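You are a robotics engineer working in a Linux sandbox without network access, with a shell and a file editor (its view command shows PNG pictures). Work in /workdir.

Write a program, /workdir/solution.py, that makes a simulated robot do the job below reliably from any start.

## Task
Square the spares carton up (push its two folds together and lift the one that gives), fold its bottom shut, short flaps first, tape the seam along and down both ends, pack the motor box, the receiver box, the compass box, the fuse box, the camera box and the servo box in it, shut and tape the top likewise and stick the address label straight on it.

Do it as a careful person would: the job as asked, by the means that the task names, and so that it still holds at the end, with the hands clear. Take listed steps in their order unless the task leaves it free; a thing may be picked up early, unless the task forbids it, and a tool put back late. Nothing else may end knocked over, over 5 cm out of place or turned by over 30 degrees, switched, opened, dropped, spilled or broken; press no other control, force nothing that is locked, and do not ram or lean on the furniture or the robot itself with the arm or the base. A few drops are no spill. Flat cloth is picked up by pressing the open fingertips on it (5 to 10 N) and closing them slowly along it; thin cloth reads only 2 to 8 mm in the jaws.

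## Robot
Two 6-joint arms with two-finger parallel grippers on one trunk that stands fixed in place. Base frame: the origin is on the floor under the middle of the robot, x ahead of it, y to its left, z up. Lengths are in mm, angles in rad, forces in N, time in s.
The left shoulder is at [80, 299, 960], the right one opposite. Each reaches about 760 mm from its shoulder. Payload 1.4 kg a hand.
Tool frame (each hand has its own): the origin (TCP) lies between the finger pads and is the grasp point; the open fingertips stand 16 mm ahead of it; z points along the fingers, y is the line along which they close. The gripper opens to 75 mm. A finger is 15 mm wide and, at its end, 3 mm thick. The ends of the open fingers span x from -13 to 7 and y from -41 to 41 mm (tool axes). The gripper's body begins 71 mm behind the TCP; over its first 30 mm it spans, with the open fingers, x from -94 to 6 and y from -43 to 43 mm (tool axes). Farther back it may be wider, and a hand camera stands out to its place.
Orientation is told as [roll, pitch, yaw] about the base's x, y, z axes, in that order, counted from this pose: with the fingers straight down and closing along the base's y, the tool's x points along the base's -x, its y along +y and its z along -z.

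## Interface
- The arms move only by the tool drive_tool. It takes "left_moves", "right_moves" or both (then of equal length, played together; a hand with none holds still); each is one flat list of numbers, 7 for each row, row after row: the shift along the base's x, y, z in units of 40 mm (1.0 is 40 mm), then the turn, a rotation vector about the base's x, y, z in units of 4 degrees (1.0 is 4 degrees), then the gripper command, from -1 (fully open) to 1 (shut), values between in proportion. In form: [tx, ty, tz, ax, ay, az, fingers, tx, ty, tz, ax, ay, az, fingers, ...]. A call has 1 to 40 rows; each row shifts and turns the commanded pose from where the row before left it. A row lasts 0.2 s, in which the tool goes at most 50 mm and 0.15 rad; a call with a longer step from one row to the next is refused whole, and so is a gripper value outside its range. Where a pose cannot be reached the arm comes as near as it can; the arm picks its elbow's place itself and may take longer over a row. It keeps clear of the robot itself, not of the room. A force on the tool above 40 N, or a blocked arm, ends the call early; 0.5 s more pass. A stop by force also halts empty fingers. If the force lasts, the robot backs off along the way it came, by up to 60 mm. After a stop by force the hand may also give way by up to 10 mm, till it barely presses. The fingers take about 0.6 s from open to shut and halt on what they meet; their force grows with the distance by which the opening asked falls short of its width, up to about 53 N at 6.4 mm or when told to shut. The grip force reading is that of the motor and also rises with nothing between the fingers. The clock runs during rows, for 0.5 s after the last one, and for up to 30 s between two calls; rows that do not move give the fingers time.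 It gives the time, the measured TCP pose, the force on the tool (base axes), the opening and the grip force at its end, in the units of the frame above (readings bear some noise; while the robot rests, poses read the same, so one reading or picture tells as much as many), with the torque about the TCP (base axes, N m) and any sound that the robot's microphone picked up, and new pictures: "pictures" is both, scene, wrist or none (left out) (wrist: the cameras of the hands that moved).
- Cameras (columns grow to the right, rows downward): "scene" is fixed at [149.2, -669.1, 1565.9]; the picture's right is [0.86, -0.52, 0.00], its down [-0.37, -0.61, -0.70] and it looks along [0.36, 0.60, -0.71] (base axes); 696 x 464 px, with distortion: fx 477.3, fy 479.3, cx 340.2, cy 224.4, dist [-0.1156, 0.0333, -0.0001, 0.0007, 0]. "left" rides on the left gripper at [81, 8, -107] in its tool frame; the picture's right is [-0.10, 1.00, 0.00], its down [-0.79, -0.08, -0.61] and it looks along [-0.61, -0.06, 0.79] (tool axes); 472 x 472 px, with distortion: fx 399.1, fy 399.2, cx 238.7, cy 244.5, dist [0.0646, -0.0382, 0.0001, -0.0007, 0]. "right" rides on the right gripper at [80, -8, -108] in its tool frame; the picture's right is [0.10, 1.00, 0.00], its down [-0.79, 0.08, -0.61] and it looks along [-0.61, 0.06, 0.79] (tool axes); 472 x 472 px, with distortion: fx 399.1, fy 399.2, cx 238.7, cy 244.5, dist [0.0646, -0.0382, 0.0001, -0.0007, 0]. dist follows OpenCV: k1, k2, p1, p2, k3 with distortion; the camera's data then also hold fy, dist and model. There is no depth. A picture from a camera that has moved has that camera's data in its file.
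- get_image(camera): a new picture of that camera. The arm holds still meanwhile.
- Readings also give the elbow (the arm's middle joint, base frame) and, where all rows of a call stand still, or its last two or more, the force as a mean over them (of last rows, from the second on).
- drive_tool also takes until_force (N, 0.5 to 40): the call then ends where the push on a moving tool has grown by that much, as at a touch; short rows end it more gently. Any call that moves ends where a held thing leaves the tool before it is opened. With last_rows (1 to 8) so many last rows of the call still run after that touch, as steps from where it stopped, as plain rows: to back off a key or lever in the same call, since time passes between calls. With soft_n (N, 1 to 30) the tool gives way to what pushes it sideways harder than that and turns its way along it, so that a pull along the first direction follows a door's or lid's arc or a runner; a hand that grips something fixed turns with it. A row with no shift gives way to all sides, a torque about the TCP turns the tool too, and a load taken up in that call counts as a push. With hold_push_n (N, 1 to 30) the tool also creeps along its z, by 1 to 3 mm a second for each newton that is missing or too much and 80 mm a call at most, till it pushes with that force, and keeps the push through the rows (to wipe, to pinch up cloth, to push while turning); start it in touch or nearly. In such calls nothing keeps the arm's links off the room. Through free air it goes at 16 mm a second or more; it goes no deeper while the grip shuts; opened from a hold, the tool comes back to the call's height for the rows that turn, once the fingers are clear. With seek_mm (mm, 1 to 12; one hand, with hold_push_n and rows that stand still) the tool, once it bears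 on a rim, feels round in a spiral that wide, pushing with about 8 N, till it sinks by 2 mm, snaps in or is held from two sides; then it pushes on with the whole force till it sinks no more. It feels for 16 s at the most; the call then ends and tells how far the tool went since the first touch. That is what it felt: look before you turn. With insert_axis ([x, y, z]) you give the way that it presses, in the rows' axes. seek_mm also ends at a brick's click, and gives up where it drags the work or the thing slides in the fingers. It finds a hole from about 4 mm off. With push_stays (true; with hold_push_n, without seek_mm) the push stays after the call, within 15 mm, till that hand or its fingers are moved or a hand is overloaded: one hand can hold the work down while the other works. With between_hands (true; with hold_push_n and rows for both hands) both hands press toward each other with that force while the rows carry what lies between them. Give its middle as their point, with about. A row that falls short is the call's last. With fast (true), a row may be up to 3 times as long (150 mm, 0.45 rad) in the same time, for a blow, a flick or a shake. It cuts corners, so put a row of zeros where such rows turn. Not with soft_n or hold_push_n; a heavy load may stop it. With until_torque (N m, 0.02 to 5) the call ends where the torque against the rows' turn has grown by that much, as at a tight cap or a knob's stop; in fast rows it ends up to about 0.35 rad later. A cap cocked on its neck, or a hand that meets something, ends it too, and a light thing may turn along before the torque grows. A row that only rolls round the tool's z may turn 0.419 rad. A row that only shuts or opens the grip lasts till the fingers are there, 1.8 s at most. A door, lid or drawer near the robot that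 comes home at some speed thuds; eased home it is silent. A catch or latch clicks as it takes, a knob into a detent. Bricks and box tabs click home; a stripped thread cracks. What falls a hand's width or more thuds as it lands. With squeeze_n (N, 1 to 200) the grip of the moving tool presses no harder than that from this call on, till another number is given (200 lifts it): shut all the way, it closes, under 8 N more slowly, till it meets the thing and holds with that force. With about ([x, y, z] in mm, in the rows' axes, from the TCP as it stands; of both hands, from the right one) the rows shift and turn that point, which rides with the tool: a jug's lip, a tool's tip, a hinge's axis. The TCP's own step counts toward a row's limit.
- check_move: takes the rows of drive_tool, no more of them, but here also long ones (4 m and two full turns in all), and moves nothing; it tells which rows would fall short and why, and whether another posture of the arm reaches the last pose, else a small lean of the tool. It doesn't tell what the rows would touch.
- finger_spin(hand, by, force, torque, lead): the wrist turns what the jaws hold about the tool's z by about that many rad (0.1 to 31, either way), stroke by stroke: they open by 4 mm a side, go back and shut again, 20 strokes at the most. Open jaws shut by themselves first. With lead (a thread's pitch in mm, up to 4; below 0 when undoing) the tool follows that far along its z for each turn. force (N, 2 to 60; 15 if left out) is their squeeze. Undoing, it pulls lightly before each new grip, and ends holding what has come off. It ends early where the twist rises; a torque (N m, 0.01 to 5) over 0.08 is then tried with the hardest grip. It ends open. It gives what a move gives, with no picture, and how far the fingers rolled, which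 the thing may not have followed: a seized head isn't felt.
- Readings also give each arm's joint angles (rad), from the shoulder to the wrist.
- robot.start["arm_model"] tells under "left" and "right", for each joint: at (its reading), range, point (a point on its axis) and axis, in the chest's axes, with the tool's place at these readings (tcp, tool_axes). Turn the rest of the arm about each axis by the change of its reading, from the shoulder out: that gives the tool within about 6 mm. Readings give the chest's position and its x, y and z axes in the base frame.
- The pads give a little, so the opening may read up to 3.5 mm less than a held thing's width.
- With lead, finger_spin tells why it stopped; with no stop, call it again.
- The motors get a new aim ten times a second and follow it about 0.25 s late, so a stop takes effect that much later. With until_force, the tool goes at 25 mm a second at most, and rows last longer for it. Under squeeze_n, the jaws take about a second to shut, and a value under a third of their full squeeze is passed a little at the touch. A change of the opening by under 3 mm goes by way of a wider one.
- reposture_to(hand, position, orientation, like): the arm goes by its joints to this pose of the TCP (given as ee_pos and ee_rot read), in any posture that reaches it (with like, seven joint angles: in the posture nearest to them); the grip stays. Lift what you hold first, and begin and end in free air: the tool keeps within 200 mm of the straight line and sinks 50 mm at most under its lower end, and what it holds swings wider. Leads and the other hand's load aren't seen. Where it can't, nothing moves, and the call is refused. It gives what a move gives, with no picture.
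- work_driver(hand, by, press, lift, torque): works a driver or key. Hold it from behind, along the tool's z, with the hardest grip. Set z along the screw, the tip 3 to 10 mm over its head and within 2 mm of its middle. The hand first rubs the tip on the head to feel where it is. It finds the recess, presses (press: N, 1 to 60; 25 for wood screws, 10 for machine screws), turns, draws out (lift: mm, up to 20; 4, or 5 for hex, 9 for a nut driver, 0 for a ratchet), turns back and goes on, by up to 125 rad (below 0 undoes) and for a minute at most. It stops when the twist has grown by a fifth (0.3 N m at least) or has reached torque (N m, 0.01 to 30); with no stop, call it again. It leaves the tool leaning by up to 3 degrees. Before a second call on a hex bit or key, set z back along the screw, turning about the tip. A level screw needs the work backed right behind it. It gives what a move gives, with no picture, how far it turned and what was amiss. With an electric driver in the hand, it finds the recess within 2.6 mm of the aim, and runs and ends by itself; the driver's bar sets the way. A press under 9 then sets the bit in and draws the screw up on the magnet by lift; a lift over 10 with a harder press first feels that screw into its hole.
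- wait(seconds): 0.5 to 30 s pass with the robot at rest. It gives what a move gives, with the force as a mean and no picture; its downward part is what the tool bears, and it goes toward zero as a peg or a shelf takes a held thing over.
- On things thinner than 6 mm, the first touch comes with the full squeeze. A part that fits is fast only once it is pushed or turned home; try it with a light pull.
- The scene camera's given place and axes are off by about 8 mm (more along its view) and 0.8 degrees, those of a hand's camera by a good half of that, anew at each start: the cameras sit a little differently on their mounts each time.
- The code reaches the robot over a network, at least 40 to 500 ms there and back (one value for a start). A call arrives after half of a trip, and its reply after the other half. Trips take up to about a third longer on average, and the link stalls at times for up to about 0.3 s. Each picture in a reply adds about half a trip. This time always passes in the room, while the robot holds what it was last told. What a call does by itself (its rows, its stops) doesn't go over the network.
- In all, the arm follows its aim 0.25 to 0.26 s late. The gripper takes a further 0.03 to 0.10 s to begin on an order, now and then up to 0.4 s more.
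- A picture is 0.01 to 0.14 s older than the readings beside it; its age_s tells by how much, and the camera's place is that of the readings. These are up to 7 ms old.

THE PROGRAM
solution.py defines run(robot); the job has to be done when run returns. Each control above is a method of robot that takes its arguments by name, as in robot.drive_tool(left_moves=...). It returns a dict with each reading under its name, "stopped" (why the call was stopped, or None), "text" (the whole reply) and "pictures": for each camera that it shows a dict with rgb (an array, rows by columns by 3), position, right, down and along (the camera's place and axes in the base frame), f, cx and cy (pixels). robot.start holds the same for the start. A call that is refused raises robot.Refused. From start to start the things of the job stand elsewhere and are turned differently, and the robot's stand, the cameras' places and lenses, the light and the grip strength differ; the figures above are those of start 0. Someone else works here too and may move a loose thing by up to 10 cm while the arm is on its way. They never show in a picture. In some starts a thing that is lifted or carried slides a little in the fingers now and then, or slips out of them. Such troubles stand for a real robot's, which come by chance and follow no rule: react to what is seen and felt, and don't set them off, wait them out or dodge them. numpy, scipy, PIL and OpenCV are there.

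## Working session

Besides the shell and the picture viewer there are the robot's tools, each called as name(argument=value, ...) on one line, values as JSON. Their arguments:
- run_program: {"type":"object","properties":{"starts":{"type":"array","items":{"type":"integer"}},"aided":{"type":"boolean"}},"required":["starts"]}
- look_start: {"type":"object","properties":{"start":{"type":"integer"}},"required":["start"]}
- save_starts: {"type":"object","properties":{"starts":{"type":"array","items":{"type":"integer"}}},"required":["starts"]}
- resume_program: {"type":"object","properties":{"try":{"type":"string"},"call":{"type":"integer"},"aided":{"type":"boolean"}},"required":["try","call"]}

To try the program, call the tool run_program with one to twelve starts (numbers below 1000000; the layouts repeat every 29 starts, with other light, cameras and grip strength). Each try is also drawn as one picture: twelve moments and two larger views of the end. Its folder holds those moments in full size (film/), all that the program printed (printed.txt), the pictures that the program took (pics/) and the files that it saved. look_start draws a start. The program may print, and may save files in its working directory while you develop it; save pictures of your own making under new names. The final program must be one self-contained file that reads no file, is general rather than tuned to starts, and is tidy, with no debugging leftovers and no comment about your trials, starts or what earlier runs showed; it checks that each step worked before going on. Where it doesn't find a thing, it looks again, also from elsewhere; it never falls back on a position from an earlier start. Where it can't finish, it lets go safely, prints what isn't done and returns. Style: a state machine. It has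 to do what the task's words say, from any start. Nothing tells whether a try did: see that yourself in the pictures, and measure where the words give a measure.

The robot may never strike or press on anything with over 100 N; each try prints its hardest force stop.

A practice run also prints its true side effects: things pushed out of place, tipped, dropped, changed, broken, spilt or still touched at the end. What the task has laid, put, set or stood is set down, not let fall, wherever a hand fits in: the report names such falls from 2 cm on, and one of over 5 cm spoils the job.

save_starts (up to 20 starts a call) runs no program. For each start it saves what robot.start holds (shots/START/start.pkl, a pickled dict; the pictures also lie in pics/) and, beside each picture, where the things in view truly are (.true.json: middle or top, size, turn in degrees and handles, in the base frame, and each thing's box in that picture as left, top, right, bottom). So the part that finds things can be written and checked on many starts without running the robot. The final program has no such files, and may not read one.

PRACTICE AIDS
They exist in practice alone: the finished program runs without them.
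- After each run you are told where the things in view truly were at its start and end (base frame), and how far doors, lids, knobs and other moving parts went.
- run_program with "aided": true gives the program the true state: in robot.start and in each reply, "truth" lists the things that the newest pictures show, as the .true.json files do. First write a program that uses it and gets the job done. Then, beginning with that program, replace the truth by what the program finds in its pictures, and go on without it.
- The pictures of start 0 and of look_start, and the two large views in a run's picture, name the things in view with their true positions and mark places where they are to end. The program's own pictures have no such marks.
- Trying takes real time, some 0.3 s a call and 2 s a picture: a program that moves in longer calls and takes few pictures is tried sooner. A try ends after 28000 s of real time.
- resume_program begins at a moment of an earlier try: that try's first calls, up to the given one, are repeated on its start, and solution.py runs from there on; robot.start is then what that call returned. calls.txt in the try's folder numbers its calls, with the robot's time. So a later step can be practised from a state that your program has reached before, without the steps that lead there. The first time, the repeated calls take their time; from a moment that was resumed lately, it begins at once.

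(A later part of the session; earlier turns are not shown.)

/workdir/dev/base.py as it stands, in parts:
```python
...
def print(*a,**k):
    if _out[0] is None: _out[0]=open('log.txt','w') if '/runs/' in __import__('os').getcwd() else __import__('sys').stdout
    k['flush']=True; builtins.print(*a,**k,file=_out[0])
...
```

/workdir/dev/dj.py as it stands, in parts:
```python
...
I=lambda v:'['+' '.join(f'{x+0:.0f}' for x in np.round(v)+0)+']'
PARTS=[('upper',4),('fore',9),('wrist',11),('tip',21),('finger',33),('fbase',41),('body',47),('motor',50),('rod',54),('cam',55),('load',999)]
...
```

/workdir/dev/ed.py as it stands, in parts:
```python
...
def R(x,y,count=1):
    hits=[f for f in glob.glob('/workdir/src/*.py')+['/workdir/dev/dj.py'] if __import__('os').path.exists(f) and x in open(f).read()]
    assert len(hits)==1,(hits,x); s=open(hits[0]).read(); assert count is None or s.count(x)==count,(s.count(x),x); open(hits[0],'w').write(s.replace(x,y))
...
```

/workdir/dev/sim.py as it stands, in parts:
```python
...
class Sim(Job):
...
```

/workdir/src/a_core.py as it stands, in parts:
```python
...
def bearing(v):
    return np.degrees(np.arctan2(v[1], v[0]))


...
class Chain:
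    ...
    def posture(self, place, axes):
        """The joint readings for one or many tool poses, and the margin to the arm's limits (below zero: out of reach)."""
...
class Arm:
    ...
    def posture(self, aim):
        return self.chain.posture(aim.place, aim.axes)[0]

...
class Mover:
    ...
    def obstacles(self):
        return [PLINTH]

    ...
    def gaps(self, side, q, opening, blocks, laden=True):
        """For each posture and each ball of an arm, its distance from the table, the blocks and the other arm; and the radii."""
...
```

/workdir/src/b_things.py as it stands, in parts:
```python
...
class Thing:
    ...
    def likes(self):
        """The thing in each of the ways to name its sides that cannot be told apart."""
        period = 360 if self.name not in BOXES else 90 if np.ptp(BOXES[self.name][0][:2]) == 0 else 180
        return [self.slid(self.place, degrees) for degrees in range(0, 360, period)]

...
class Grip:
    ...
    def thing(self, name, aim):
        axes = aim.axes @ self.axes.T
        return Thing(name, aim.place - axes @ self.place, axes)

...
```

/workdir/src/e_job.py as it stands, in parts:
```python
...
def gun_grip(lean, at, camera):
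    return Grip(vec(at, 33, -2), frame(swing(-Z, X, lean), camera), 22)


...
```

```bash
cd /workdir && cat dev/dj.py dev/sim.py dev/ed.py dev/opt.py; cat dev/sh.py; cat dev/lg
```

```text
"""development wrapper round the job: logging, truth, snapshots, offline fake"""
import os; os.environ.setdefault('OMP_NUM_THREADS','1')
import sys,glob,pickle,time,builtins,traceback,types
sys.path[:0]=['/workdir/src','/workdir/dev']
from e_job import *
from see import truths
np.set_printoptions(precision=2, suppress=True, linewidth=200)
I=lambda v:'['+' '.join(f'{x+0:.0f}' for x in np.round(v)+0)+']'
PARTS=[('upper',4),('fore',9),('wrist',11),('tip',21),('finger',33),('fbase',41),('body',47),('motor',50),('rod',54),('cam',55),('load',999)]
def key(r): return np.r_[r['clock'],r['left_ee_pos'],r['right_ee_pos']]
def show(t): return f"{t.name}{I(t.middle)}"+(f" D{t.seam:.0f} sh{t.shear:.0f} fl{I(t.flaps)}" if t.name=='carton' else f" y{bearing(t.axes[:,0]):.0f}")
class Spy:
    def __init__(s,robot,job): s.r=robot; s.job=job; s.start=robot.start; s.Refused=robot.Refused
    def __getattr__(s,k):
        def call(**a):
            r=getattr(s.r,k)(**a); s.job.n+=1; s.job.keep(r); return r
        return call
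class Dev(Job):
    cheat=True; stop=None
    def __init__(s,robot):
        super().__init__(robot); s.robot=Spy(robot,s); s.n=0; s.truth={}; s.shift_=(np.zeros(3),np.eye(3)); s.clock=0; s.state='survey'; s.keep(robot.start)
        for v in s.surveyed: v.n=0
    def say(s,*a):
        with open('log.txt','a') as f: builtins.print(*a,file=f)
    def dump(s,x):
        with open('log.pkl','ab') as f: pickle.dump(x,f)
    def keep(s,r):
        for t in r.get('truth') or []: s.truth[t['name']]=dict(t,n=s.n)
        s.clock=r.get('clock',s.clock)
        s.dump(dict({k:v for k,v in r.items() if k!='pictures'},n=s.n,joints={h:a.joints for h,a in s.arms.items()},widths={h:a.width for h,a in s.arms.items()},pictures={c:{k:v for k,v in P.items() if k!='rgb'} for c,P in (r.get('pictures') or {}).items()}))
        for c,P in (r.get('pictures') or {}).items(): cv2.imwrite(f'p{s.n:03d}_{c}.png',np.ascontiguousarray(P['rgb'][:,:,::-1]))
    def true(s,name,since):
        T=[t for t in s.truth.values() if t['n']>=since and {'feeder':'label'}.get(name,name) in t['name']]
        t=truths(T).get(name) if T else None
        if t is None: return
        p,R=s.shift_; t=replace(t,name=name,place=R@t.place+p,axes=R@t.axes)
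        if name=='carton' and abs(t.axes[2,1])>.7:
            if t.axes[2,1]<0: t=replace(t,axes=t.axes*[1,-1,-1],shear=180-t.shear,flaps=t.flaps[[6,5,4,7,2,1,0,3]])
            if t.axes[:,0]@heading(100)>0: t=replace(t,axes=t.axes*[-1,1,-1],flaps=t.flaps[[2,3,0,1,6,7,4,5]])
        return t
    def miss(s,a,t):
        if t is None: return '?'
        per=360/len(a.likes()); o=f"d{I(a.middle-t.middle)}{wrap(bearing(a.axes[:,0])-bearing(t.axes[:,0]),per):+.0f}"
        if a.name=='carton': o+=f" true sh{t.shear:.0f} fl{I(t.flaps)}".replace('nan','.')+(f' TILT{np.degrees(np.arccos(abs(t.axes[2]).max())):.0f}' if abs(t.axes[2]).max()<.998 else '')
        return o
    def angles(s):
        o=[]
        for k,t in s.truth.items():
            if t['n']==s.n and 'now' in t:
                if 'wall' in k: o.append(f"th={180-t['now'] if 'back' in k else t['now']:.0f}")
                elif abs(t['now'])>3 and abs(t['now']-90)>3: o.append(''.join(w[0] for w in k.split()[2:4])+f"={t['now']:.0f}")
        return ' '.join(sorted(set(o)))
    def view(s,c):
        v=super().view(c); v.n=s.n; return v
    def travel(s,**g):
        s.quiet=True
        try: super().travel(**g)
        finally: s.quiet=False
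    quiet=False
    def send(s,**a):
        r=super().send(**a); out=f"#{s.n}"
        for h,arm in s.arms.items():
            if h+'_moves' in a: out+=f" {h[0].upper()}{I(arm.reached())} e{I(arm.reached()-arm.aim.spot)} F{I(arm.force+arm.load.weight*Z)} w{arm.width:.0f}"
        ex=' '.join(l for l in r['text'].split('\n') if not l.startswith(('clock','left_','right_','chest','left joints','right joints')))[:220]
        if ex.strip() or not s.quiet: s.say('  '+out,s.angles(),'!! '+ex if ex.strip() else '')
        return r
    def take_stock(s):
        super().take_stock(); s.surveyed=[]
        P=[(t.middle,s.true(k,0).middle) for k,t in s.things.items() if k!='sheet' and s.true(k,0)]; A,B=np.array(P).transpose(1,0,2); a,b=[(Q-Q.mean(0))[:,:2]@[1,1j] for Q in (A,B)]
        R=about(2,np.angle((a*b.conj()).sum())); s.shift_=((A.mean(0)-R@B.mean(0))*[1,1,0],R)
        s.say(' stock',I(s.shift_[0]),show(s.things['sheet']),*[k[:3]+s.miss(t,s.true(k,0))[:16] for k,t in s.things.items() if k!='sheet'])
    def locate(s,views,guesses,*a):
        s.dump(dict(locate=[v.n for v in views],guesses=guesses,things=dict(s.things),errors=s.sight.errors,true=s.true(guesses[0].name,views[0].n),state=s.state))
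        f=super().locate(views,guesses,*a); t=s.true(guesses[0].name,views[0].n)
        s.say(f' see{[v.n for v in views]}',show(f)+' '+s.miss(f,t) if f else 'NONE '+(show(t) if t else ''),f'sup{s.best.support:.2f}/{s.best.count}')
        if s.cheat and t and t.name=='carton' and (f is None or norm(f.place-t.place)>8 or abs(wrap(f.seam-t.seam))>4) and abs(t.axes[2]).max()>.99:
            s.say(' !! CHEAT'); g=guesses[0]; f=s.things['carton']=replace(t,axes=g.slid(t.place,t.seam-g.seam).axes,flaps=np.where(np.isnan(t.flaps),g.flaps,t.flaps))
        return f
    def regard_hold(s,side,*v):
        name,g0=s.held[side]; g=super().regard_hold(side,*v); T=[t for t in s.truth.values() if t['n']>=s.n-len(v) and name in t['name']]; p,R=s.shift_
        s.say(f' hold#{s.n}',name,I(g.place-g0.place),I(np.degrees(turn_of(g.axes@g0.axes.T))),'d'+I(g.thing(name,s.arms[side].now()).middle-R@T[0]['centre']-p) if T else '?',f'sup{s.best.support:.2f}/{s.best.count}'); return g
    def enter(s,state):
        if s.stop and s.stop(s,state): return None
        s.state=state
        if state!='survey' and not s.__dict__.pop('resumed',0):
            r=s.robot.wait(seconds=.5); pickle.dump({k:v for k,v in vars(s).items() if k not in('robot','stop','cheat')},open(f'state{s.n}.pkl','wb')); np.save(f'state{s.n}.npy',key(r))
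        s.say(f'== {state} #{s.n} t={s.clock:.0f}')
        return super().enter(state)
    @property
    def best(s): return max(LAST[-3:],key=lambda f:(f.thing is s.things.get(f.thing.name),f is LAST[-1]))
LAST=[]; _fit=Sight.fit
def fit(s,*a,**k):
    r=_fit(s,*a,**k); LAST.append(r[0]); return r
Sight.fit=fit
def go(robot,stop=None,cheat=True,cls=Dev,state=None):
    j=cls(robot); j.stop=stop; j.cheat=cheat
    if robot.start['clock']>1:
        f=min(sorted(glob.glob('/workdir/runs/*/state*.npy'))[::-1],key=lambda f:norm(np.load(f)-key(robot.start))); vars(j).update(pickle.load(open(f[:-3]+'pkl','rb'))); j.resumed=1; j.say('resumed',f,norm(np.load(f)-key(robot.start)).round(1))
    state=state or j.state
    try:
        while state: state=j.enter(state)
    except Trouble as e: j.say('!! TROUBLE',e); [j.view(c) for c in DOUBTS]
    except Exception: j.say('!! '+traceback.format_exc()); [j.view(c) for c in DOUBTS]
    j.say(f'== end #{j.n} t={j.clock:.0f}')
"""kinematic dry run over layouts: python3 dev/sim.py 0 1 2 | all"""
import sys; sys.path.insert(0,'/workdir/dev')
from dj import *
from multiprocessing import Pool
LAY=pickle.load(open('/workdir/dev/layouts.pkl','rb'))
for s_,p in {6:(402,-271),16:(452,-371)}.items(): g=LAY[1]['gun']; LAY[s_]['gun']=g.slid(p,0)
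class Fake:
    class Refused(Exception): pass
    def __init__(s,n): s.start=dict(pickle.load(open(f'/workdir/shots/{n}/start.pkl','rb')),pictures={})
class Sim(Job):
    def __init__(s,n): super().__init__(Fake(n)); s.lay=LAY[n]; s.t=0; s.out=[]; s.state=''; s.pics=0; s.trav=False
    def view(s,c): s.pics+=1
    def take_stock(s):
        s.things=dict(s.lay)
        for h,a in s.arms.items(): a.chain=true_chain(h,s.random.normal(size=17)*DOUBTS[h]); a.aim=a.aim_of(a.wanted,75)
        s.sight.fit=lambda v,w,*a,**k:[Finding(w[0][0],99,1,np.zeros(6))]
    def locate(s,v,g,*a): s.things[g[0].name]=g[0]; return g[0]
    def send(s,**a):
        s.t+=.9+.2*max(len(v) for k,v in a.items() if 'moves' in k)/7; s.heard+='snap rip'
        for h,arm in s.arms.items(): arm.joints=arm.posture(arm.aim); arm.width=max(arm.aim.opening,s.wide.get(h,0))
        return dict(stopped=None,text='')
    wide={}
    def best_grip(s,side,*a): r=super().best_grip(side,*a); s.wide={**s.wide,side:r[2].width}; return r
    def travel(s,**g):
        s.trav=True; t=time.time()
        try: super().travel(**g)
        except Trouble as e: s.out.append(f'    goal {[(h,I(a.spot),I(np.degrees(s.arms[h].posture(a))),s.worst(h,[a]),s.worst(h,[s.arms[h].aim])) for h,a in g.items()]}'); raise
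        finally: s.trav=False
        if time.time()-t>4: s.out.append(f'  slow plan {s.state} {time.time()-t:.0f}s')
    def worst(s,h,A,*but):
        g=s.gaps(h,np.array([s.arms[h].posture(a) for a in A]),A[0].opening,s.obstacles(*but),False)[0]; g[:,11:21]+=12; g[:,21:33]+=6; i,j=np.unravel_index(g.argmin(),g.shape); return round(g[i,j]),[n for n,k in PARTS if j<k][0],int(i)
    def play(s,rows,**o):
        for h in rows[0]:
            m=[s.arms[h].margin(r[h]) for r in rows]; i=int(np.argmin(m)); ln=[f.lineno for f in traceback.extract_stack() if 'e_job' in f.filename][-1]
            if m[i]<0: s.out.append(f'  {s.state}:{ln} {h} limit {m[i]:.2f} row {i}/{len(rows)} {I(rows[i][h].spot)} q{I(np.degrees(s.arms[h].motors(rows[i][h])[0]))}')
            if not s.trav and len(rows[0])==1:
                w=s.worst(h,[r[h] for r in rows],*([] if s.state in('pack','tape_seam','stick_label','peel_label') else ['carton']),*(['gun',*BOXES] if rows[0][h].opening==0 and len(rows)==4 else []))
                if w[0]<0: s.out.append(f'  {s.state}:{ln} {h} gap {w}/{len(rows)}')
        super().play(rows,**o)
    def enter(s,state):
        s.state=state; s.visits[state,s.end]+=1
        if s.visits[state,s.end]>25: raise Trouble('loop')
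        return getattr(s,state)()
    def draw_nearer(s,n): s.visits['drag','']+=1; super().draw_nearer(n)
def one(n):
    j=Sim(n%29); j.random=np.random.default_rng(n); t=time.time()
    try: j.run()
    except Trouble as e: j.out.append(f'  !! {j.state}: {e}')
    return '\n'.join([f"{n}: t={j.t:.0f} cpu={time.time()-t:.0f} pics={j.pics} clear={j.visits['clear_boxes','bottom']-1} pack={j.visits['pack','top']} drag={j.visits['drag','']} park={show(j.gun_park) if j.gun_park else ''} skew={j.label_skew}",*j.out])
if __name__=='__main__':
    with Pool(2) as p:
        for r in p.imap(one,range(29) if sys.argv[1]=='all' else map(int,sys.argv[1:])): builtins.print(r,flush=True)
import glob
def R(x,y,count=1):
    hits=[f for f in glob.glob('/workdir/src/*.py')+['/workdir/dev/dj.py'] if __import__('os').path.exists(f) and x in open(f).read()]
    assert len(hits)==1,(hits,x); s=open(hits[0]).read(); assert count is None or s.count(x)==count,(s.count(x),x); open(hits[0],'w').write(s.replace(x,y))
def D(name,new):
    """replace a whole def (method or function) by name"""
    import re
    hits=[(f,m) for f in glob.glob('/workdir/src/*.py') for m in re.finditer(r'^( *)def '+name+r'\(',open(f).read(),re.M)]
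    assert len(hits)==1,(name,hits); f,m=hits[0]; s=open(f).read(); n=len(m.group(1))
    e=re.compile(r'\n+(?= {0,%d}\S)|\n*\Z'%n).search(s,m.end()); new=new.strip('\n')
    open(f,'w').write(s[:m.start()]+new+(s[e.start():] if new else s[e.end():]))
import os; os.environ['OMP_NUM_THREADS']='1'
import sys; sys.path[:0]=['/workdir/src','/workdir/dev']
from b_things import *
np.set_printoptions(precision=2,suppress=True,linewidth=200)
I=lambda v:'['+' '.join(f'{x:.0f}' for x in v)+']'
CH={h:Chain(h) for h in SIDE}
NAMES=[('sh',1),('upper',5),('fore',10),('wrist',12),('tip',16),('tip2',22),('finger',34),('fbase',42),('body',48),('motor',51),('rod',55),('cam',56),('load',999)]
def name(j): return [n for n,k in NAMES if j<k][0]
ALLOW=np.zeros(200); ALLOW[12:16]=100; ALLOW[16:22]=24; ALLOW[22:28]=17; ALLOW[28:34]=8; ALLOW[56:61]=100; ALLOW[61:63]=20; ALLOW[63:69]=12; ALLOW[0]=500
GUN_BALLS=[(0,0,z,14) for z in (-14,14)]+[(-11,16,z,9) for z in (-18,0,18)]+[(-45,20,z,18) for z in (-14,12)]+[(-104+28*cos(a),59+28*sin(a),0,32) for a in np.arange(6)*np.pi/3]+[(x,33,0,19) for x in range(-170,-290,-22)]
def touch(spot,n,R,F=0,w=0):
    l=n@R; return Aim.at(spot,R,w,-n*F if np.ndim(F)==0 else F,vec(-3-8*np.clip(3*l[0],-1,1),-2*l[1],16))
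def score(steps,verbose=False,jm=150):
    """steps: (dict side->aim or (aim,balls), blocks)"""
    out=[]
    for k,(aims,blocks) in enumerate(steps):
        S={}
        for h,a in aims.items():
            a,ex=a if isinstance(a,tuple) else (a,()); q,m=CH[h].posture(a.place,a.axes)
            if a.force.any(): m=min(m,joint_margin(q+CH[h].torques(q,a.point,a.force)/STIFFNESS))
            P,r=CH[h].balls(q,a.opening,ex); S[h]=(a,q,m,P[0],r)
        if len(S)==2: D=norm(S['left'][3][:,None]-S['right'][3],axis=-1)-S['left'][4][:,None]-S['right'][4]-8; D[12:34,12:34]+=15
        B=[PLINTH,*blocks]; M=np.array([b.middle for b in B]); A=np.array([b.axes for b in B]); H=np.array([b.half for b in B]); line=f'{k}'
        for h,(a,q,m,P,r) in S.items():
            over=abs((P-M[:,None])@A)-H[:,None]; g=np.minimum((norm(np.maximum(over,0),axis=-1)+np.minimum(over.max(-1),0)).min(0),P[:,2]-TABLE)-r+ALLOW[:len(r)]
            out+=[g.min(),m*jm]
            if verbose: line+=f' {h[0].upper()}{I(a.spot)} q{I(np.degrees(q))} m{m*jm:.0f} g{g.min():.0f}{name(g.argmin())}'
        if len(S)==2:
            out.append(D.min()); i,j=np.unravel_index(D.argmin(),D.shape); line+=f' | {D.min():.0f} {name(i)}-{name(j)}'
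        if verbose: print(line)
    return np.array(out)
def soft(v,T=4): return -T*np.log(np.exp(-(v-v.min())/T).sum())+v.min()
def maximize(fn,x0,sig,gens=25,pop=24,seed=0):
    rng=np.random.default_rng(seed); x=np.array(x0,float); sig=np.ones(len(x))*sig; best=(fn(x),x)
    for g in range(gens):
        P=x+sig*rng.normal(size=(pop,len(x))); v=np.array([fn(p) for p in P]); i=np.argsort(-v)[:pop//4]
        if v[i[0]]>best[0]: best=(v[i[0]],P[i[0]])
        sig=.65*sig+.35*np.sqrt(((P[i]-x)**2).mean(0)); x=P[i].mean(0)
    return best
def tune(make,x0,sig,show=False,tag='',pull=.0,**k):
    v,x=maximize(lambda x:soft(score(make(x)))-pull*abs(x-x0).sum(),x0,sig,**k); x=x.round(); print(tag,'min',round(score(make(x)).min()),I(x),flush=True)
    if show: score(make(x),True)
    return x
def standing(x,y,D,high,short=0,long=0):
    d=heading(D); z=871 if high else 795; C=Carton('c',vec(x,y,z),np.c_[-d,Z,np.cross(-d,Z)],90,np.r_[[0 if high else 90]*4,long,short,long,short])
    return C,C.place+50.5*Z,d,np.cross(d,Z)
import sys,cv2,glob,numpy as np
R=glob.glob(f'/workdir/runs/{sys.argv[1]}*')[0]; H=int(sys.argv[2]); cols=int(sys.argv[3]); ims=[]
for a in sys.argv[4:]:
    c={'s':'scene','S':'scene','l':'left','r':'right'}[a[-1]]; im=cv2.imread(f'{R}/p{int(a[:-1]):03d}_{c}.png')
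    if im is None: print('missing',a); continue
    if a[-1]=='s': im=im[90:350,190:450]
    im=cv2.resize(im,(int(im.shape[1]*H/im.shape[0]),H),interpolation=cv2.INTER_AREA if H<im.shape[0] else cv2.INTER_CUBIC)
    cv2.putText(im,a,(4,16),0,.55,(0,0,255),2); ims.append(im)
rows=[np.hstack(ims[i:i+cols]) for i in range(0,len(ims),cols)]; W=max(r.shape[1] for r in rows)
cv2.imwrite('/workdir/v/a.png',np.vstack([np.pad(r,((0,0),(0,W-r.shape[1]),(0,0))) for r in rows]))
#!/bin/bash
d=$(ls -d /workdir/runs/${1}* | tail -1); cut -c1-${2:-230} $d/log.txt | sed 's/[a-z]*fl=-\?[01] //g; s/bawa=[0-9]* //; s/riwa=[0-9]*//; s/  */ /g'
```

```bash
cd /workdir && cat > dev/g1.py <<'E'
import sys; sys.path.insert(0,'/workdir/dev')
from sim import *
for n in range(29):
    j=Sim(n); j.things=dict(j.lay); g=j.things['gun']; o=f"{n} gun{I(g.middle)} y{bearing(g.axes[:,0]):.0f} feed{I(j.things['feeder'].place[:2])} y{bearing(j.things['feeder'].axes[:,0]):.0f} |"
    for lean,at in [(-10,-205),(0,-200),(10,-198),(20,-198),(20,-210),(30,-198),(40,-198)]:
        a=gun_grip(lean,at,-X).on(g,75); q,m=j.right.chain.posture(a.place,a.axes)
        gp,r=j.gaps('right',q[None],75,j.obstacles('gun'),False); k=gp[0].argmin()
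        o+=f" {lean}:{150*m:.0f}/{gp.min():.0f}{[n for n,kk in PARTS if k<kk][0]}"
    builtins.print(o)
E
python3 dev/g1.py
```

```text
0 gun[548 -281 769] y11 feed[529 -457] y-31 | -10:29/10tip 0:80/11tip 10:134/11tip 20:178/11tip 20:183/11tip 30:164/11tip 40:135/12tip
1 gun[502 -271 769] y10 feed[600 -447] y-23 | -10:73/10tip 0:113/11tip 10:153/11tip 20:160/11tip 20:152/11tip 30:130/11tip 40:103/12tip
2 gun[502 -271 769] y10 feed[625 -447] y-3 | -10:73/10tip 0:113/11tip 10:153/11tip 20:160/11tip 20:152/11tip 30:130/11tip 40:103/12tip
3 gun[402 -271 769] y10 feed[446 -441] y-29 | -10:118/10tip 0:147/11tip 10:119/11tip 20:92/11tip 20:84/11tip 30:65/11tip 40:40/12tip
4 gun[502 -271 769] y10 feed[676 -459] y1 | -10:73/10tip 0:113/11tip 10:153/11tip 20:160/11tip 20:152/11tip 30:130/11tip 40:103/12tip
5 gun[502 -221 769] y10 feed[649 -413] y17 | -10:70/10tip 0:111/11tip 10:152/11tip 20:163/11tip 20:154/11tip 30:132/11tip 40:104/12tip
6 gun[402 -271 769] y10 feed[503 -464] y12 | -10:118/10tip 0:147/11tip 10:119/11tip 20:92/11tip 20:84/11tip 30:65/11tip 40:40/12tip
7 gun[402 -221 769] y10 feed[477 -415] y29 | -10:115/10tip 0:149/11tip 10:123/11tip 20:94/11tip 20:86/11tip 30:67/11tip 40:41/12tip
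8 gun[502 -271 769] y10 feed[557 -489] y30 | -10:73/10tip 0:113/11tip 10:153/11tip 20:160/11tip 20:152/11tip 30:130/11tip 40:103/12tip
9 gun[502 -221 769] y10 feed[591 -422] y-7 | -10:70/10tip 0:111/11tip 10:152/11tip 20:163/11tip 20:154/11tip 30:132/11tip 40:104/12tip
10 gun[454 -238 769] y10 feed[543 -393] y2 | -10:95/10tip 0:131/11tip 10:158/11tip 20:127/11tip 20:119/11tip 30:98/11tip 40:72/12tip
11 gun[502 -221 769] y10 feed[573 -380] y0 | -10:70/10tip 0:111/11tip 10:152/11tip 20:163/11tip 20:154/11tip 30:132/11tip 40:104/12tip
12 gun[562 -259 769] y15 feed[629 -458] y-20 | -10:5/10tip 0:57/11tip 10:115/11tip 20:171/11tip 20:176/11tip 30:177/11tip 40:148/12tip
13 gun[402 -321 769] y10 feed[473 -480] y0 | -10:118/10tip 0:149/11tip 10:122/11tip 20:95/11tip 20:88/11tip 30:70/11tip 40:46/12tip
14 gun[402 -271 769] y10 feed[432 -447] y2 | -10:118/10tip 0:147/11tip 10:119/11tip 20:92/11tip 20:84/11tip 30:65/11tip 40:40/12tip
15 gun[451 -311 769] y10 feed[512 -509] y-2 | -10:98/10tip 0:133/11tip 10:155/11tip 20:126/11tip 20:118/11tip 30:99/11tip 40:74/12tip
16 gun[452 -371 769] y10 feed[483 -576] y-3 | -10:96/10tip 0:129/11tip 10:164/11tip 20:137/11tip 20:129/11tip 30:111/11tip 40:87/12tip
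17 gun[402 -221 769] y10 feed[387 -388] y4 | -10:115/10tip 0:149/11tip 10:123/11tip 20:94/11tip 20:86/11tip 30:67/11tip 40:41/12tip
18 gun[497 -392 769] y10 feed[458 -548] y-9 | -10:71/10tip 0:108/11tip 10:146/10fbase 20:174/7fbase 20:166/11fbase 30:146/8fbase 40:121/10finger
19 gun[452 -321 769] y10 feed[581 -496] y12 | -10:98/10tip 0:132/11tip 10:157/11tip 20:128/11tip 20:120/11tip 30:101/11tip 40:76/12tip
20 gun[452 -221 769] y10 feed[424 -408] y-23 | -10:95/10tip 0:131/11tip 10:158/11tip 20:127/11tip 20:119/11tip 30:98/11tip 40:72/12tip
21 gun[398 -281 769] y10 feed[449 -460] y13 | -10:119/10tip 0:144/11tip 10:117/11tip 20:89/11tip 20:82/11tip 30:63/11tip 40:38/12tip
22 gun[402 -221 769] y10 feed[353 -424] y8 | -10:115/10tip 0:149/11tip 10:123/11tip 20:94/11tip 20:86/11tip 30:67/11tip 40:41/12tip
23 gun[502 -171 769] y10 feed[607 -361] y-29 | -10:65/10tip 0:106/11tip 10:148/11tip 20:170/11tip 20:161/11tip 30:139/11tip 40:111/12tip
24 gun[502 -221 769] y10 feed[412 -283] y-9 | -10:70/-37tip 0:111/-37tip 10:152/-38tip 20:163/-39tip 20:154/-42tip 30:132/-40tip 40:104/-41tip
25 gun[452 -321 769] y10 feed[522 -516] y1 | -10:98/10tip 0:132/11tip 10:157/11tip 20:128/11tip 20:120/11tip 30:101/11tip 40:76/12tip
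26 gun[551 -275 769] y10 feed[669 -464] y3 | -10:25/10tip 0:76/11tip 10:133/11tip 20:178/11tip 20:182/11tip 30:166/11tip 40:136/12tip
27 gun[553 -215 769] y11 feed[524 -401] y12 | -10:13/10tip 0:66/11tip 10:125/11tip 20:176/11tip 20:181/11tip 30:170/11tip 40:140/12tip
28 gun[458 -279 769] y10 feed[518 -475] y37 | -10:95/10tip 0:131/11tip 10:160/11tip 20:129/11tip 20:121/11tip 30:101/11tip 40:75/12tip
```

```bash
cd /workdir && sed -i 's/return \[self.slid(self.place, degrees) for degrees/return [self.slid(self.middle, degrees) for degrees/' src/b_things.py && cat dev/mklay.py && time python3 dev/sim.py 0 1
```

```text
import sys; sys.path.insert(0,'/workdir/dev')
from see import *
import json
ims=[]; out={}
for s in range(29):
    T=[t for f in sorted(glob.glob(f'/workdir/shots/{s}/pics/*.true.json')) for t in json.load(open(f))['things']]
    for d in glob.glob(f'/workdir/runs/03[01]_start{s}'): T+=[t for r in pickle.load(open(d+'/log.pkl','rb')) for t in r.get('truth') or []]
    TT=truths(T); TT.pop('label',0); TT['carton']=Carton('carton',vec(*TT['carton'].place[:2],746.1),turn(Z*rad(bearing(TT['carton'].axes[:,0]))),2.2)
    st=pickle.load(open(f'/workdir/shots/{s}/start.pkl','rb')); S=Sight(); v=View('scene',st['pictures']['scene'],{h:Arm(h,st) for h in SIDE}); v.settle(S.errors); v.n=s
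    if 'gun' not in TT: g=S.seek(Thing('gun',vec(600,-300,769),np.eye(3)),[v],(300,250),60); TT['gun']=g=S.fit([v],[(g,vec(30,30,0,0,0,20))],reaches=(5,3,3))[0].thing
    if 'feeder' not in TT: TT['feeder']=S.seek(Thing('feeder',vec(500,-430,815),np.eye(3)),[v],(200,130),40)
    TT['sheet']=c=S.seek(Thing('sheet',vec(720,30,740),np.eye(3)),[v],(160,280),15); out[s]=TT
    print(s,I(c.place[:2]),round(bearing(c.axes[:,0])),round(S.showing(c,v),2),I([*TT['gun'].middle[:2],bearing(TT['gun'].axes[:,0])]),end=' | ')
    im=np.uint8(np.clip(v.rgb*140,0,255))[:,:,::-1].copy()
    for t,P in S.probes(c).items():
        for p in v.pixels(P): cv2.circle(im,np.int32(p),2,(0,0,255) if t=='ink' else (255,0,0),-1)
    ims.append(cv2.resize(im,(300,200),interpolation=cv2.INTER_AREA))
pickle.dump(out,open('/workdir/dev/layouts.pkl','wb')); sheet(ims,6)
0: t=785 cpu=19 pics=101 clear=4 pack=8 drag=2 park=gun[363 -457 769] y59 skew=-25
  peel_label:452 right limit -0.09 row 16/22 [388 -367 847] q[15 36 166 -77 -67 123]
1: t=729 cpu=18 pics=91 clear=1 pack=7 drag=0 park=gun[399 -444 769] y48 skew=0
  square_carton:229 left limit -0.02 row 8/9 [435 340 850] q[25 57 64 89 -42 33]
  square_carton:229 left gap (-12, 'body', 0)/9
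real	0m20.036s
user	0m36.109s
sys	0m0.414s
```

```bash
cd /workdir && python3 - <<'E'
import sys; sys.path.insert(0,'dev')
from ed import *
R("""        others = np.array([thing.place for thing in self.things.values() if thing.name in BOXES])
""","""        others = np.array([thing.place for thing in self.things.values()])
""")
E
(python3 dev/sim.py all > /tmp/sim.txt 2>&1 &)
```

```text
(no output)
```

run_program(starts=[1,3,7,9], aided=true)

```text
start 1: the program ran to its end; ended at 209 s after 106 calls; force stops 0; side effects: none; picture: runs/032_start1/film.png
truly, at the start (base frame, mm): spares carton middle [505.0, 117.0, 742.0], turned -102.0 degrees; motor box middle [462.0, 337.0, 759.0], turned -79.0 degrees; spares carton inside top [461.0, 127.0, 823.0], turned -102.0 degrees; receiver box middle [564.0, 432.0, 752.0], turned 179.0 degrees; compass box middle [555.0, 529.0, 754.0], turned 123.0 degrees; fuse box middle [488.0, 444.0, 753.0], turned -124.0 degrees; camera box middle [383.0, 482.0, 758.0], turned 82.0 degrees; servo box middle [625.0, 289.0, 754.0], turned -67.0 degrees; address label middle [600.0, -447.0, 815.0], turned -113.0 degrees; spares carton back bottom flap middle [381.0, -20.0, 751.0], turned to 0.0 degrees (shut 90.0, open 0.0); spares carton right bottom flap middle [379.0, -50.0, 745.0], turned to -0.0 degrees (shut 90.0, open 0.0); spares carton front bottom flap middle [416.0, 137.0, 742.0], turned to 0.0 degrees (shut 90.0, open 0.0); spares carton left bottom flap middle [426.0, 165.0, 748.0], turned to 0.0 degrees (shut 90.0, open 0.0); spares carton back wall middle [470.0, -39.0, 751.0], turned to 178.0 degrees (shut 90.0, open 0.0); spares carton right wall middle [464.0, -69.0, 745.0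], turned to 2.0 degrees (shut 90.0, open 0.0); spares carton left wall middle [511.0, 146.0, 748.0], turned to 2.0 degrees (shut 90.0, open 0.0)
truly, at the end (base frame, mm): motor box middle [472.0, 399.0, 759.0], turned -96.0 degrees; spares carton inside top [394.0, 261.0, 841.0], turned -96.0 degrees; receiver box middle [564.0, 432.0, 752.0], turned 179.0 degrees; compass box middle [555.0, 529.0, 754.0], turned 123.0 degrees; fuse box middle [489.0, 454.0, 753.0], turned -121.0 degrees; camera box middle [383.0, 482.0, 758.0], turned 82.0 degrees; address label middle [600.0, -447.0, 815.0], turned -113.0 degrees; spares carton back bottom flap middle [334.0, 132.0, 824.0], turned to -0.0 degrees (shut 90.0, open 0.0); spares carton back wall middle [425.0, 122.0, 824.0], turned to 148.2 degrees (shut 90.0, open 0.0); spares carton right bottom flap middle [334.0, 97.0, 772.0], turned to 0.1 degrees (shut 90.0, open 0.0); spares carton right wall middle [421.0, 88.0, 772.0], turned to 31.8 degrees (shut 90.0, open 0.0); spares carton back top flap middle [516.0, 113.0, 824.0], turned to 0.0 degrees (shut 90.0, open 0.0); spares carton right top flap middle [508.0, 79.0, 772.0], turned to 0.8 degrees (shut 90.0, open 0.0); spares carton left bottom flap middle [357.0, 314.0, 813.0], turned to 0.0 degrees (shut 90.0, open 0.0); spares carton left wall middle [444.0, 305.0, 813.0], turned to 31.8 degrees (shut 90.0, open 0.0); spares carton front bottom flap middle [349.0, 280.0, 761.0], turned to 0.7 degrees (shut 90.0, open 0.0)
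truly, parts that move: spares carton back bottom flap turns from 90 (shut) to 0 (open) degrees: 0 at the start, 0 to 0 on the way, -0 at the end; spares carton right bottom flap turns from 90 (shut) to 0 (open) degrees: -0 at the start, -0 to 0.1 on the way, 0.1 at the end; spares carton front bottom flap turns from 90 (shut) to 0 (open) degrees: 0 at the start, 0 to 0.7 on the way, 0.7 at the end; spares carton left bottom flap turns from 90 (shut) to 0 (open) degrees: 0 at the start, 0 to 0 on the way, 0 at the end; spares carton back wall turns from 90 (shut) to 0 (open) degrees: 178 at the start, 68.7 to 178 on the way, 148.2 at the end; spares carton right wall turns from 90 (shut) to 0 (open) degrees: 2 at the start, 2 to 111.3 on the way, 31.8 at the end; spares carton left wall turns from 90 (shut) to 0 (open) degrees: 2 at the start, 2 to 111.3 on the way, 31.8 at the end; spares carton left top flap turns from 90 (shut) to 0 (open) degrees: 0 at the start, 0 to 0 on the way, 0 at the end

start 3: the program ran to its end; ended at 188 s after 107 calls; force stops 0; side effects: none; picture: runs/032_start3/film.png
truly, at the start (base frame, mm): spares carton middle [400.0, 88.0, 742.0], turned -118.0 degrees; motor box middle [319.0, 294.0, 759.0], turned 159.0 degrees; spares carton inside top [360.0, 109.0, 823.0], turned -118.0 degrees; receiver box middle [482.0, 379.0, 752.0], turned -132.0 degrees; compass box middle [305.0, 372.0, 754.0], turned 175.0 degrees; fuse box middle [567.0, 317.0, 753.0], turned 10.0 degrees; camera box middle [324.0, 502.0, 758.0], turned -67.0 degrees; servo box middle [565.0, 213.0, 754.0], turned 94.0 degrees; address label middle [446.0, -441.0, 815.0], turned -119.0 degrees; spares carton back bottom flap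 middle [244.0, -11.0, 751.0], turned to 0.0 degrees (shut 90.0, open 0.0); spares carton back wall middle [325.0, -53.0, 751.0], turned to 178.0 degrees (shut 90.0, open 0.0); spares carton front bottom flap middle [319.0, 131.0, 742.0], turned to 0.0 degrees (shut 90.0, open 0.0); spares carton left bottom flap middle [336.0, 156.0, 748.0], turned to 0.0 degrees (shut 90.0, open 0.0); spares carton left wall middle [414.0, 115.0, 748.0], turned to 2.0 degrees (shut 90.0, open 0.0); spares carton back top flap middle [406.0, -96.0, 751.0], turned to 0.0 degrees (shut 90.0, open 0.0); spares carton front top flap middle [481.0, 46.0, 742.0], turned to 0.0 degrees (shut 90.0, open 0.0)
truly, at the end (base frame, mm): spares carton middle [467.0, 294.0, 742.0], turned -101.0 degrees; motor box middle [492.0, 529.0, 759.0], turned -131.0 degrees; spares carton inside top [424.0, 302.0, 823.0], turned -101.0 degrees; receiver box middle [490.0, 436.0, 752.0], turned -112.0 degrees; compass box middle [305.0, 372.0, 754.0], turned 175.0 degrees; fuse box middle [597.0, 398.0, 753.0], turned -11.0 degrees; camera box middle [324.0, 502.0, 758.0], turned -67.0 degrees; servo box middle [567.0, 457.0, 754.0], turned 145.0 degrees; address label middle [446.0, -441.0, 815.0], turned -119.0 degrees; spares carton back bottom flap middle [354.0, 192.0, 849.0], turned to 0.0 degrees (shut 90.0, open 0.0); spares carton back wall middle [443.0, 174.0, 849.0], turned to 139.8 degrees (shut 90.0, open 0.0); spares carton back top flap middle [533.0, 156.0, 849.0], turned to 0.0 degrees (shut 90.0, open 0.0); spares carton right bottom flap middle [347.0, 142.0, 794.0], turned to 0.0 degrees (shut 90.0, open 0.0); spares carton right wall middle [433.0, 125.0, 794.0], turned to 40.2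 degrees (shut 90.0, open 0.0); spares carton left bottom flap middle [392.0, 360.0, 797.0], turned to 0.0 degrees (shut 90.0, open 0.0); spares carton left wall middle [477.0, 343.0, 797.0], turned to 40.2 degrees (shut 90.0, open 0.0)
truly, parts that move: spares carton back bottom flap turns from 90 (shut) to 0 (open) degrees: 0 at the start, 0 to 0 on the way, 0 at the end; spares carton back wall turns from 90 (shut) to 0 (open) degrees: 178 at the start, 74.1 to 178 on the way, 139.8 at the end; spares carton front bottom flap turns from 90 (shut) to 0 (open) degrees: 0 at the start, 0 to 0.5 on the way, 0.5 at the end; spares carton left bottom flap turns from 90 (shut) to 0 (open) degrees: 0 at the start, 0 to 0 on the way, 0 at the end; spares carton left wall turns from 90 (shut) to 0 (open) degrees: 2 at the start, 2 to 105.9 on the way, 40.2 at the end; spares carton back top flap turns from 90 (shut) to 0 (open) degrees: 0 at the start, 0 to 0 on the way, 0 at the end; spares carton front top flap turns from 90 (shut) to 0 (open) degrees: 0 at the start, 0 to 0.9 on the way, 0.9 at the end; spares carton left top flap turns from 90 (shut) to 0 (open) degrees: 0 at the start, 0 to 0 on the way, 0 at the end

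start 7: the program ran to its end; ended at 127 s after 76 calls; force stops 0; side effects: spares carton back is still touched; spares carton left is still touched; picture: runs/032_start7/film.png
truly, at the start (base frame, mm): spares carton middle [299.0, 133.0, 742.0], turned -73.0 degrees; motor box middle [476.0, 552.0, 759.0], turned -139.0 degrees; spares carton inside top [257.0, 121.0, 823.0], turned -73.0 degrees; receiver box middle [349.0, 452.0, 752.0], turned 129.0 degrees; compass box middle [554.0, 183.0, 754.0], turned 64.0 degrees; fuse box middle [513.0, 315.0, 753.0], turned -93.0 degrees; camera box middle [559.0, -8.0, 758.0], turned -17.0 degrees; servo box middle [374.0, 373.0, 754.0], turned -8.0 degrees; address label middle [477.0, -415.0, 815.0], turned -61.0 degrees; spares carton back bottom flap middle [258.0, -46.0, 751.0], turned to 0.0 degrees (shut 90.0, open 0.0); spares carton back wall middle [345.0, -20.0, 751.0], turned to 178.0 degrees (shut 90.0, open 0.0); spares carton front bottom flap middle [212.0, 107.0, 742.0], turned to 0.0 degrees (shut 90.0, open 0.0); spares carton back top flap middle [433.0, 6.0, 751.0], turned to 0.0 degrees (shut 90.0, open 0.0); spares carton left top flap middle [375.0, 187.0, 748.0], turned to 0.0 degrees (shut 90.0, open 0.0); spares carton left bottom flap middle [207.0, 137.0, 748.0], turned to 0.0 degrees (shut 90.0, open 0.0); spares carton left wall middle [291.0, 162.0, 748.0], turned to 2.0 degrees (shut 90.0, open 0.0)
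truly, at the end (base frame, mm): spares carton middle [300.0, 133.0, 742.0], turned -74.0 degrees; motor box middle [476.0, 552.0, 759.0], turned -139.0 degrees; receiver box middle [349.0, 452.0, 752.0], turned 129.0 degrees; compass box middle [573.0, 427.0, 754.0], turned 82.0 degrees; fuse box middle [513.0, 315.0, 753.0], turned -93.0 degrees; camera box middle [478.0, 450.0, 758.0], turned 20.0 degrees; servo box middle [374.0, 373.0, 754.0], turned -8.0 degrees; address label middle [477.0, -415.0, 815.0], turned -61.0 degrees; spares carton left wall middle [291.0, 162.0, 749.0], turned to 2.0 degrees (shut 90.0, open 0.0); spares carton back wall middle [345.0, -20.0, 751.0], turned to 178.0 degrees (shut 90.0, open 0.0); spares carton back bottom flap middle [257.0, -46.0, 751.0], turned to 0.0 degrees (shut 90.0, open 0.0); spares carton left top flap middle [375.0, 187.0, 749.0], turned to 0.0 degrees (shut 90.0, open 0.0); spares carton front top flap middle [387.0, 159.0, 742.0], turned to 0.0 degrees (shut 90.0, open 0.0); spares carton left bottom flap middle [207.0, 138.0, 749.0], turned to 0.0 degrees (shut 90.0, open 0.0); spares carton back top flap middle [433.0, 6.0, 751.0], turned to 0.0 degrees (shut 90.0, open 0.0); label feeder middle [499.0, -402.0, 777.0], turned -61.0 degrees
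truly, parts that move: spares carton back bottom flap turns from 90 (shut) to 0 (open) degrees: 0 at the start, 0 to 0 on the way, 0 at the end; spares carton back wall turns from 90 (shut) to 0 (open) degrees: 178 at the start, 178 to 178 on the way, 178 at the end; spares carton front bottom flap turns from 90 (shut) to 0 (open) degrees: 0 at the start, 0 to 0 on the way, 0 at the end; spares carton back top flap turns from 90 (shut) to 0 (open) degrees: 0 at the start, 0 to 0 on the way, 0 at the end; spares carton left top flap turns from 90 (shut) to 0 (open) degrees: 0 at the start, 0 to 0 on the way, 0 at the end; spares carton left bottom flap turns from 90 (shut) to 0 (open) degrees: 0 at the start, 0 to 0 on the way, 0 at the end; spares carton left wall turns from 90 (shut) to 0 (open) degrees: 2 at the start, 2 to 2 on the way, 2 at the end; spares carton front top flap turns from 90 (shut) to 0 (open) degrees: 0 at the start, 0 to 0 on the way, 0 at the end

start 9: the program ran to its end; ended at 162 s after 96 calls; force stops 0; side effects: none; picture: runs/032_start9/film.png
truly, at the start (base frame, mm): spares carton middle [456.0, 120.0, 742.0], turned -60.0 degrees; motor box middle [700.0, 351.0, 759.0], turned -55.0 degrees; spares carton inside top [418.0, 97.0, 823.0], turned -60.0 degrees; receiver box middle [613.0, 397.0, 752.0], turned 20.0 degrees; compass box middle [702.0, 268.0, 754.0], turned -63.0 degrees; fuse box middle [352.0, 441.0, 753.0], turned 88.0 degrees; camera box middle [511.0, 344.0, 758.0], turned -123.0 degrees; servo box middle [565.0, 487.0, 754.0], turned 27.0 degrees; address label middle [591.0, -422.0, 815.0], turned -97.0 degrees; spares carton front bottom flap middle [377.0, 74.0, 742.0], turned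 to 0.0 degrees (shut 90.0, open 0.0); spares carton left bottom flap middle [366.0, 102.0, 748.0], turned to 0.0 degrees (shut 90.0, open 0.0); spares carton back bottom flap middle [458.0, -65.0, 751.0], turned to 0.0 degrees (shut 90.0, open 0.0); spares carton right bottom flap middle [476.0, -89.0, 745.0], turned to -0.0 degrees (shut 90.0, open 0.0); spares carton left wall middle [441.0, 146.0, 748.0], turned to 2.0 degrees (shut 90.0, open 0.0); spares carton back wall middle [537.0, -19.0, 751.0], turned to 178.0 degrees (shut 90.0, open 0.0); spares carton left top flap middle [517.0, 190.0, 748.0], turned to 0.0 degrees (shut 90.0, open 0.0)
truly, at the end (base frame, mm): motor box middle [700.0, 351.0, 759.0], turned -55.0 degrees; receiver box middle [614.0, 401.0, 752.0], turned 17.0 degrees; compass box middle [453.0, 514.0, 754.0], turned -9.0 degrees; camera box middle [508.0, 421.0, 758.0], turned -101.0 degrees; servo box middle [565.0, 487.0, 754.0], turned 27.0 degrees; address label middle [591.0, -422.0, 815.0], turned -97.0 degrees; spares carton back wall middle [435.0, 170.0, 850.0], turned to 139.1 degrees (shut 90.0, open 0.0); spares carton back bottom flap middle [345.0, 188.0, 850.0], turned to 0.2 degrees (shut 90.0, open 0.0); spares carton back top flap middle [524.0, 153.0, 850.0], turned to 0.0 degrees (shut 90.0, open 0.0); spares carton right wall middle [425.0, 120.0, 795.0], turned to 40.9 degrees (shut 90.0, open 0.0); spares carton right bottom flap middle [339.0, 138.0, 795.0], turned to 0.2 degrees (shut 90.0, open 0.0); spares carton right top flap middle [511.0, 104.0, 795.0], turned to 0.7 degrees (shut 90.0, open 0.0); spares carton front bottom flap middle [369.0, 307.0, 742.0], turned to 0.4 degrees (shut 90.0, open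 0.0); spares carton left top flap middle [554.0, 322.0, 798.0], turned to 0.0 degrees (shut 90.0, open 0.0)
truly, parts that move: spares carton front bottom flap turns from 90 (shut) to 0 (open) degrees: 0 at the start, 0 to 0.4 on the way, 0.4 at the end; spares carton left bottom flap turns from 90 (shut) to 0 (open) degrees: 0 at the start, 0 to 0 on the way, 0 at the end; spares carton back bottom flap turns from 90 (shut) to 0 (open) degrees: 0 at the start, 0 to 0.2 on the way, 0.2 at the end; spares carton right bottom flap turns from 90 (shut) to 0 (open) degrees: -0 at the start, -0 to 0.2 on the way, 0.2 at the end; spares carton left wall turns from 90 (shut) to 0 (open) degrees: 2 at the start, 2 to 109.2 on the way, 40.9 at the end; spares carton back wall turns from 90 (shut) to 0 (open) degrees: 178 at the start, 119.2 to 178 on the way, 139.1 at the end; spares carton left top flap turns from 90 (shut) to 0 (open) degrees: 0 at the start, 0 to 0 on the way, 0 at the end; spares carton front top flap turns from 90 (shut) to 0 (open) degrees: 0 at the start, 0 to 1.1 on the way, 1.1 at the end
```

```bash
cd /workdir; dev/lg 032_start1 200; dev/lg 032_start7 200 | tail -32
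```

```text
== survey #0 t=0
 stock [6 -1 0] sheet[721 -10 740] y5 card[0 0 0]+0 true gund[0 1 0]+0 feed[0 0 0]-0 motd[0 -1 0]+0 recd[1 0 0]+1 comd[0 0 0]-0 fusd[0 0 0]+1 camd[0 0 0]+0 serd[0 0 0]+1
== park_gun #31 t=60
 see[33] gun[508 -273 769] y10 d[1 1 0]+0 sup0.86/169
 #34 R[653 -295 765] e[-3 1 -4] F[0 0 0] w75 th=2 
 #35 R[654 -297 767] e[-2 0 -2] F[1 -1 1] w22 th=2 
 #36 R[652 -298 835] e[3 0 2] F[0 0 0] w22 th=2 
 #38 R[539 -368 770] e[1 2 3] F[0 -1 4] w22 th=2 
 #39 R[538 -368 768] e[0 1 1] F[1 0 3] w22 th=2 
 #40 R[536 -367 766] e[-2 3 -1] F[0 0 1] w75 th=2 
 #41 R[533 -376 831] e[-1 -1 -2] F[-1 1 -1] w75 
== clear_boxes #42 t=80
 see[44] servo[634 287 754] y-67 d[2 0 0]+0 sup1.00/73
 #45 L[633 288 740] e[-1 2 0] F[-1 0 0] w75 th=2 
 #46 L[635 288 740] e[1 2 0] F[1 1 1] w59 th=2 
 #47 L[623 283 799] e[-2 0 -3] F[2 0 0] w59 th=2 
 #49 L[567 320 740] e[-2 1 2] F[-1 -1 1] w59 th=2 
 #50 L[566 320 739] e[-2 0 1] F[0 1 0] w59 th=2 
 #51 L[565 320 738] e[-4 0 0] F[0 1 0] w75 th=2 
 #52 L[561 324 805] e[1 1 2] F[4 1 -1] w75 th=2 
== clear_boxes #53 t=99
== centre_carton #54 t=101
 see[56, 58, 59] carton[494 37 747] D77 sh3 fl[0 0 0 0 0 0 0 0] d[0 0 0]-0 true sh2 fl[0 . 0 0 0 0 0 0] sup1.00/194
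 #62 L[427 90 793] e[3 0 2] F[-1 1 -2] w0 R[449 -108 791] e[3 1 0] F[-1 0 0] w0 th=2 
== centre_carton #63 t=120
 see[65, 67, 68] carton[440 -6 747] D89 sh3 fl[0 0 0 0 0 0 0 0] d[-1 0 0]-0 true sh2 fl[0 0 0 0 . 0 0 .] sup1.00/203
== open_carton #69 t=126
 #72 L[440 179 741] e[-4 -6 1] F[0 17 3] w0 R[436 -191 739] e[-1 8 -1] F[-4 -19 1] w0 th=2 
 #73 L[444 172 843] e[1 16 -7] F[1 7 1] w0 R[440 -195 739] e[2 4 -1] F[2 -3 2] w0 th=2 
 #74 L[444 196 875] e[0 -1 0] F[0 0 -1] w0 R[435 -241 764] e[-1 -2 -1] F[0 0 0] w0 th=13 
== square_carton #75 t=146
 see[77, 79, 80] carton[442 -5 763] D89 sh14 fl[0 1 0 -1 0 0 0 0] d[-1 0 1]+0 true sh13 fl[0 0 0 0 . . 0 0] sup1.00/165
 #83 L[447 194 741] e[2 6 0] F[-1 3 4] w0 R[437 -189 766] e[-2 0 -2] F[0 -1 1] w0 th=14 
 #84 R[434 16 858] e[-8 -7 -11] F[-2 -3 0] w0 th=111 
 #85 L[448 344 849] e[0 2 -1] F[-3 -1 0] w0 th=43 
 #86 R[428 63 818] e[-15 -1 -20] F[-2 -2 0] w0 th=32 
 #87 R[439 -107 870] e[-1 1 0] F[2 0 0] w0 th=32 
== square_carton #88 t=175
 see[90, 92, 93] NONE carton[439 194 792] D84 sh32 fl[1 0 0 0 nan nan 0 0] sup0.26/180
 see[95, 97, 98] NONE carton[439 194 792] D84 sh32 fl[1 0 0 0 nan 1 0 0] sup0.04/180
 see[100, 102, 103] NONE carton[439 194 792] D84 sh32 fl[1 0 0 0 nan 1 0 nan] sup0.23/244
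!! TROUBLE the carton does not look as it should
== end #106 t=204
 see[33] gun[395 -220 769] y10 d[-1 0 0]+0 sup0.84/161
 #34 R[538 -246 764] e[-4 -2 -5] F[-1 0 1] w75 th=2 
 #35 R[539 -247 765] e[-4 -2 -4] F[0 -1 1] w22 th=2 
 #36 R[539 -247 835] e[3 -1 2] F[2 0 1] w22 th=2 
 #38 R[492 -521 770] e[1 1 3] F[0 1 4] w22 th=2 
 #39 R[491 -521 768] e[0 1 1] F[0 -1 3] w22 th=2 
 #40 R[490 -522 768] e[-1 0 1] F[0 0 0] w75 th=2 
 #41 R[484 -525 832] e[-1 -1 0] F[1 0 -1] w75 th=2 
== clear_boxes #42 t=74
 see[44] compass[550 184 754] y154 d[1 1 0]-0 sup1.00/64
 #45 L[548 184 739] e[-2 0 -1] F[-2 0 0] w75 th=2 
 #46 L[548 184 737] e[-2 0 -3] F[1 0 2] w48 th=2 
 #47 L[551 184 803] e[1 0 -2] F[-1 0 0] w48 
 #49 L[568 426 738] e[-2 2 0] F[0 0 0] w48 th=2 
 #50 L[568 427 737] e[-2 3 -1] F[1 0 4] w48 th=2 
 #51 L[567 425 735] e[-3 1 -3] F[-1 1 -1] w75 th=2 
 #52 L[568 424 802] e[-2 0 -3] F[-4 0 -1] w75 th=2 
== clear_boxes #53 t=92
 see[55] camera[556 -7 758] y-17 d[3 1 0]-0 sup1.00/69
 #56 L[556 -7 742] e[0 0 2] F[-2 0 0] w75 th=2 
 #57 L[557 -8 741] e[2 -1 1] F[0 0 0] w43 th=2 
 #58 L[547 -4 802] e[1 1 0] F[1 -1 0] w43 th=2 
 #60 L[474 454 741] e[0 0 3] F[1 0 1] w43 th=2 
 #61 L[474 454 740] e[-1 0 2] F[0 0 2] w43 th=2 
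 #62 L[473 453 739] e[-1 0 1] F[0 -1 1] w75 th=2 
 #63 L[465 448 805] e[0 -2 2] F[0 0 -1] w75 th=2 
== clear_boxes #64 t=111
== centre_carton #65 t=112
 see[67, 69, 70] carton[316 57 746] D106 sh2 fl[0 0 0 0 0 0 0 0] d[0 0 0]-0 true sh2 fl[0 0 0 0 0 . 0 0] sup0.95/198
 #73 L[299 159 750] e[-151 70 -41] F[-3 2 6] w0 R[327 -46 751] e[-94 63 -40] F[-2 -2 12] w0 th=2 !! left hand out of reach, approached as far as the arm can: row 4 (row 4: the arm would meet the robo
!! TROUBLE a move ended early: out of reach
== end #76 t=126
```

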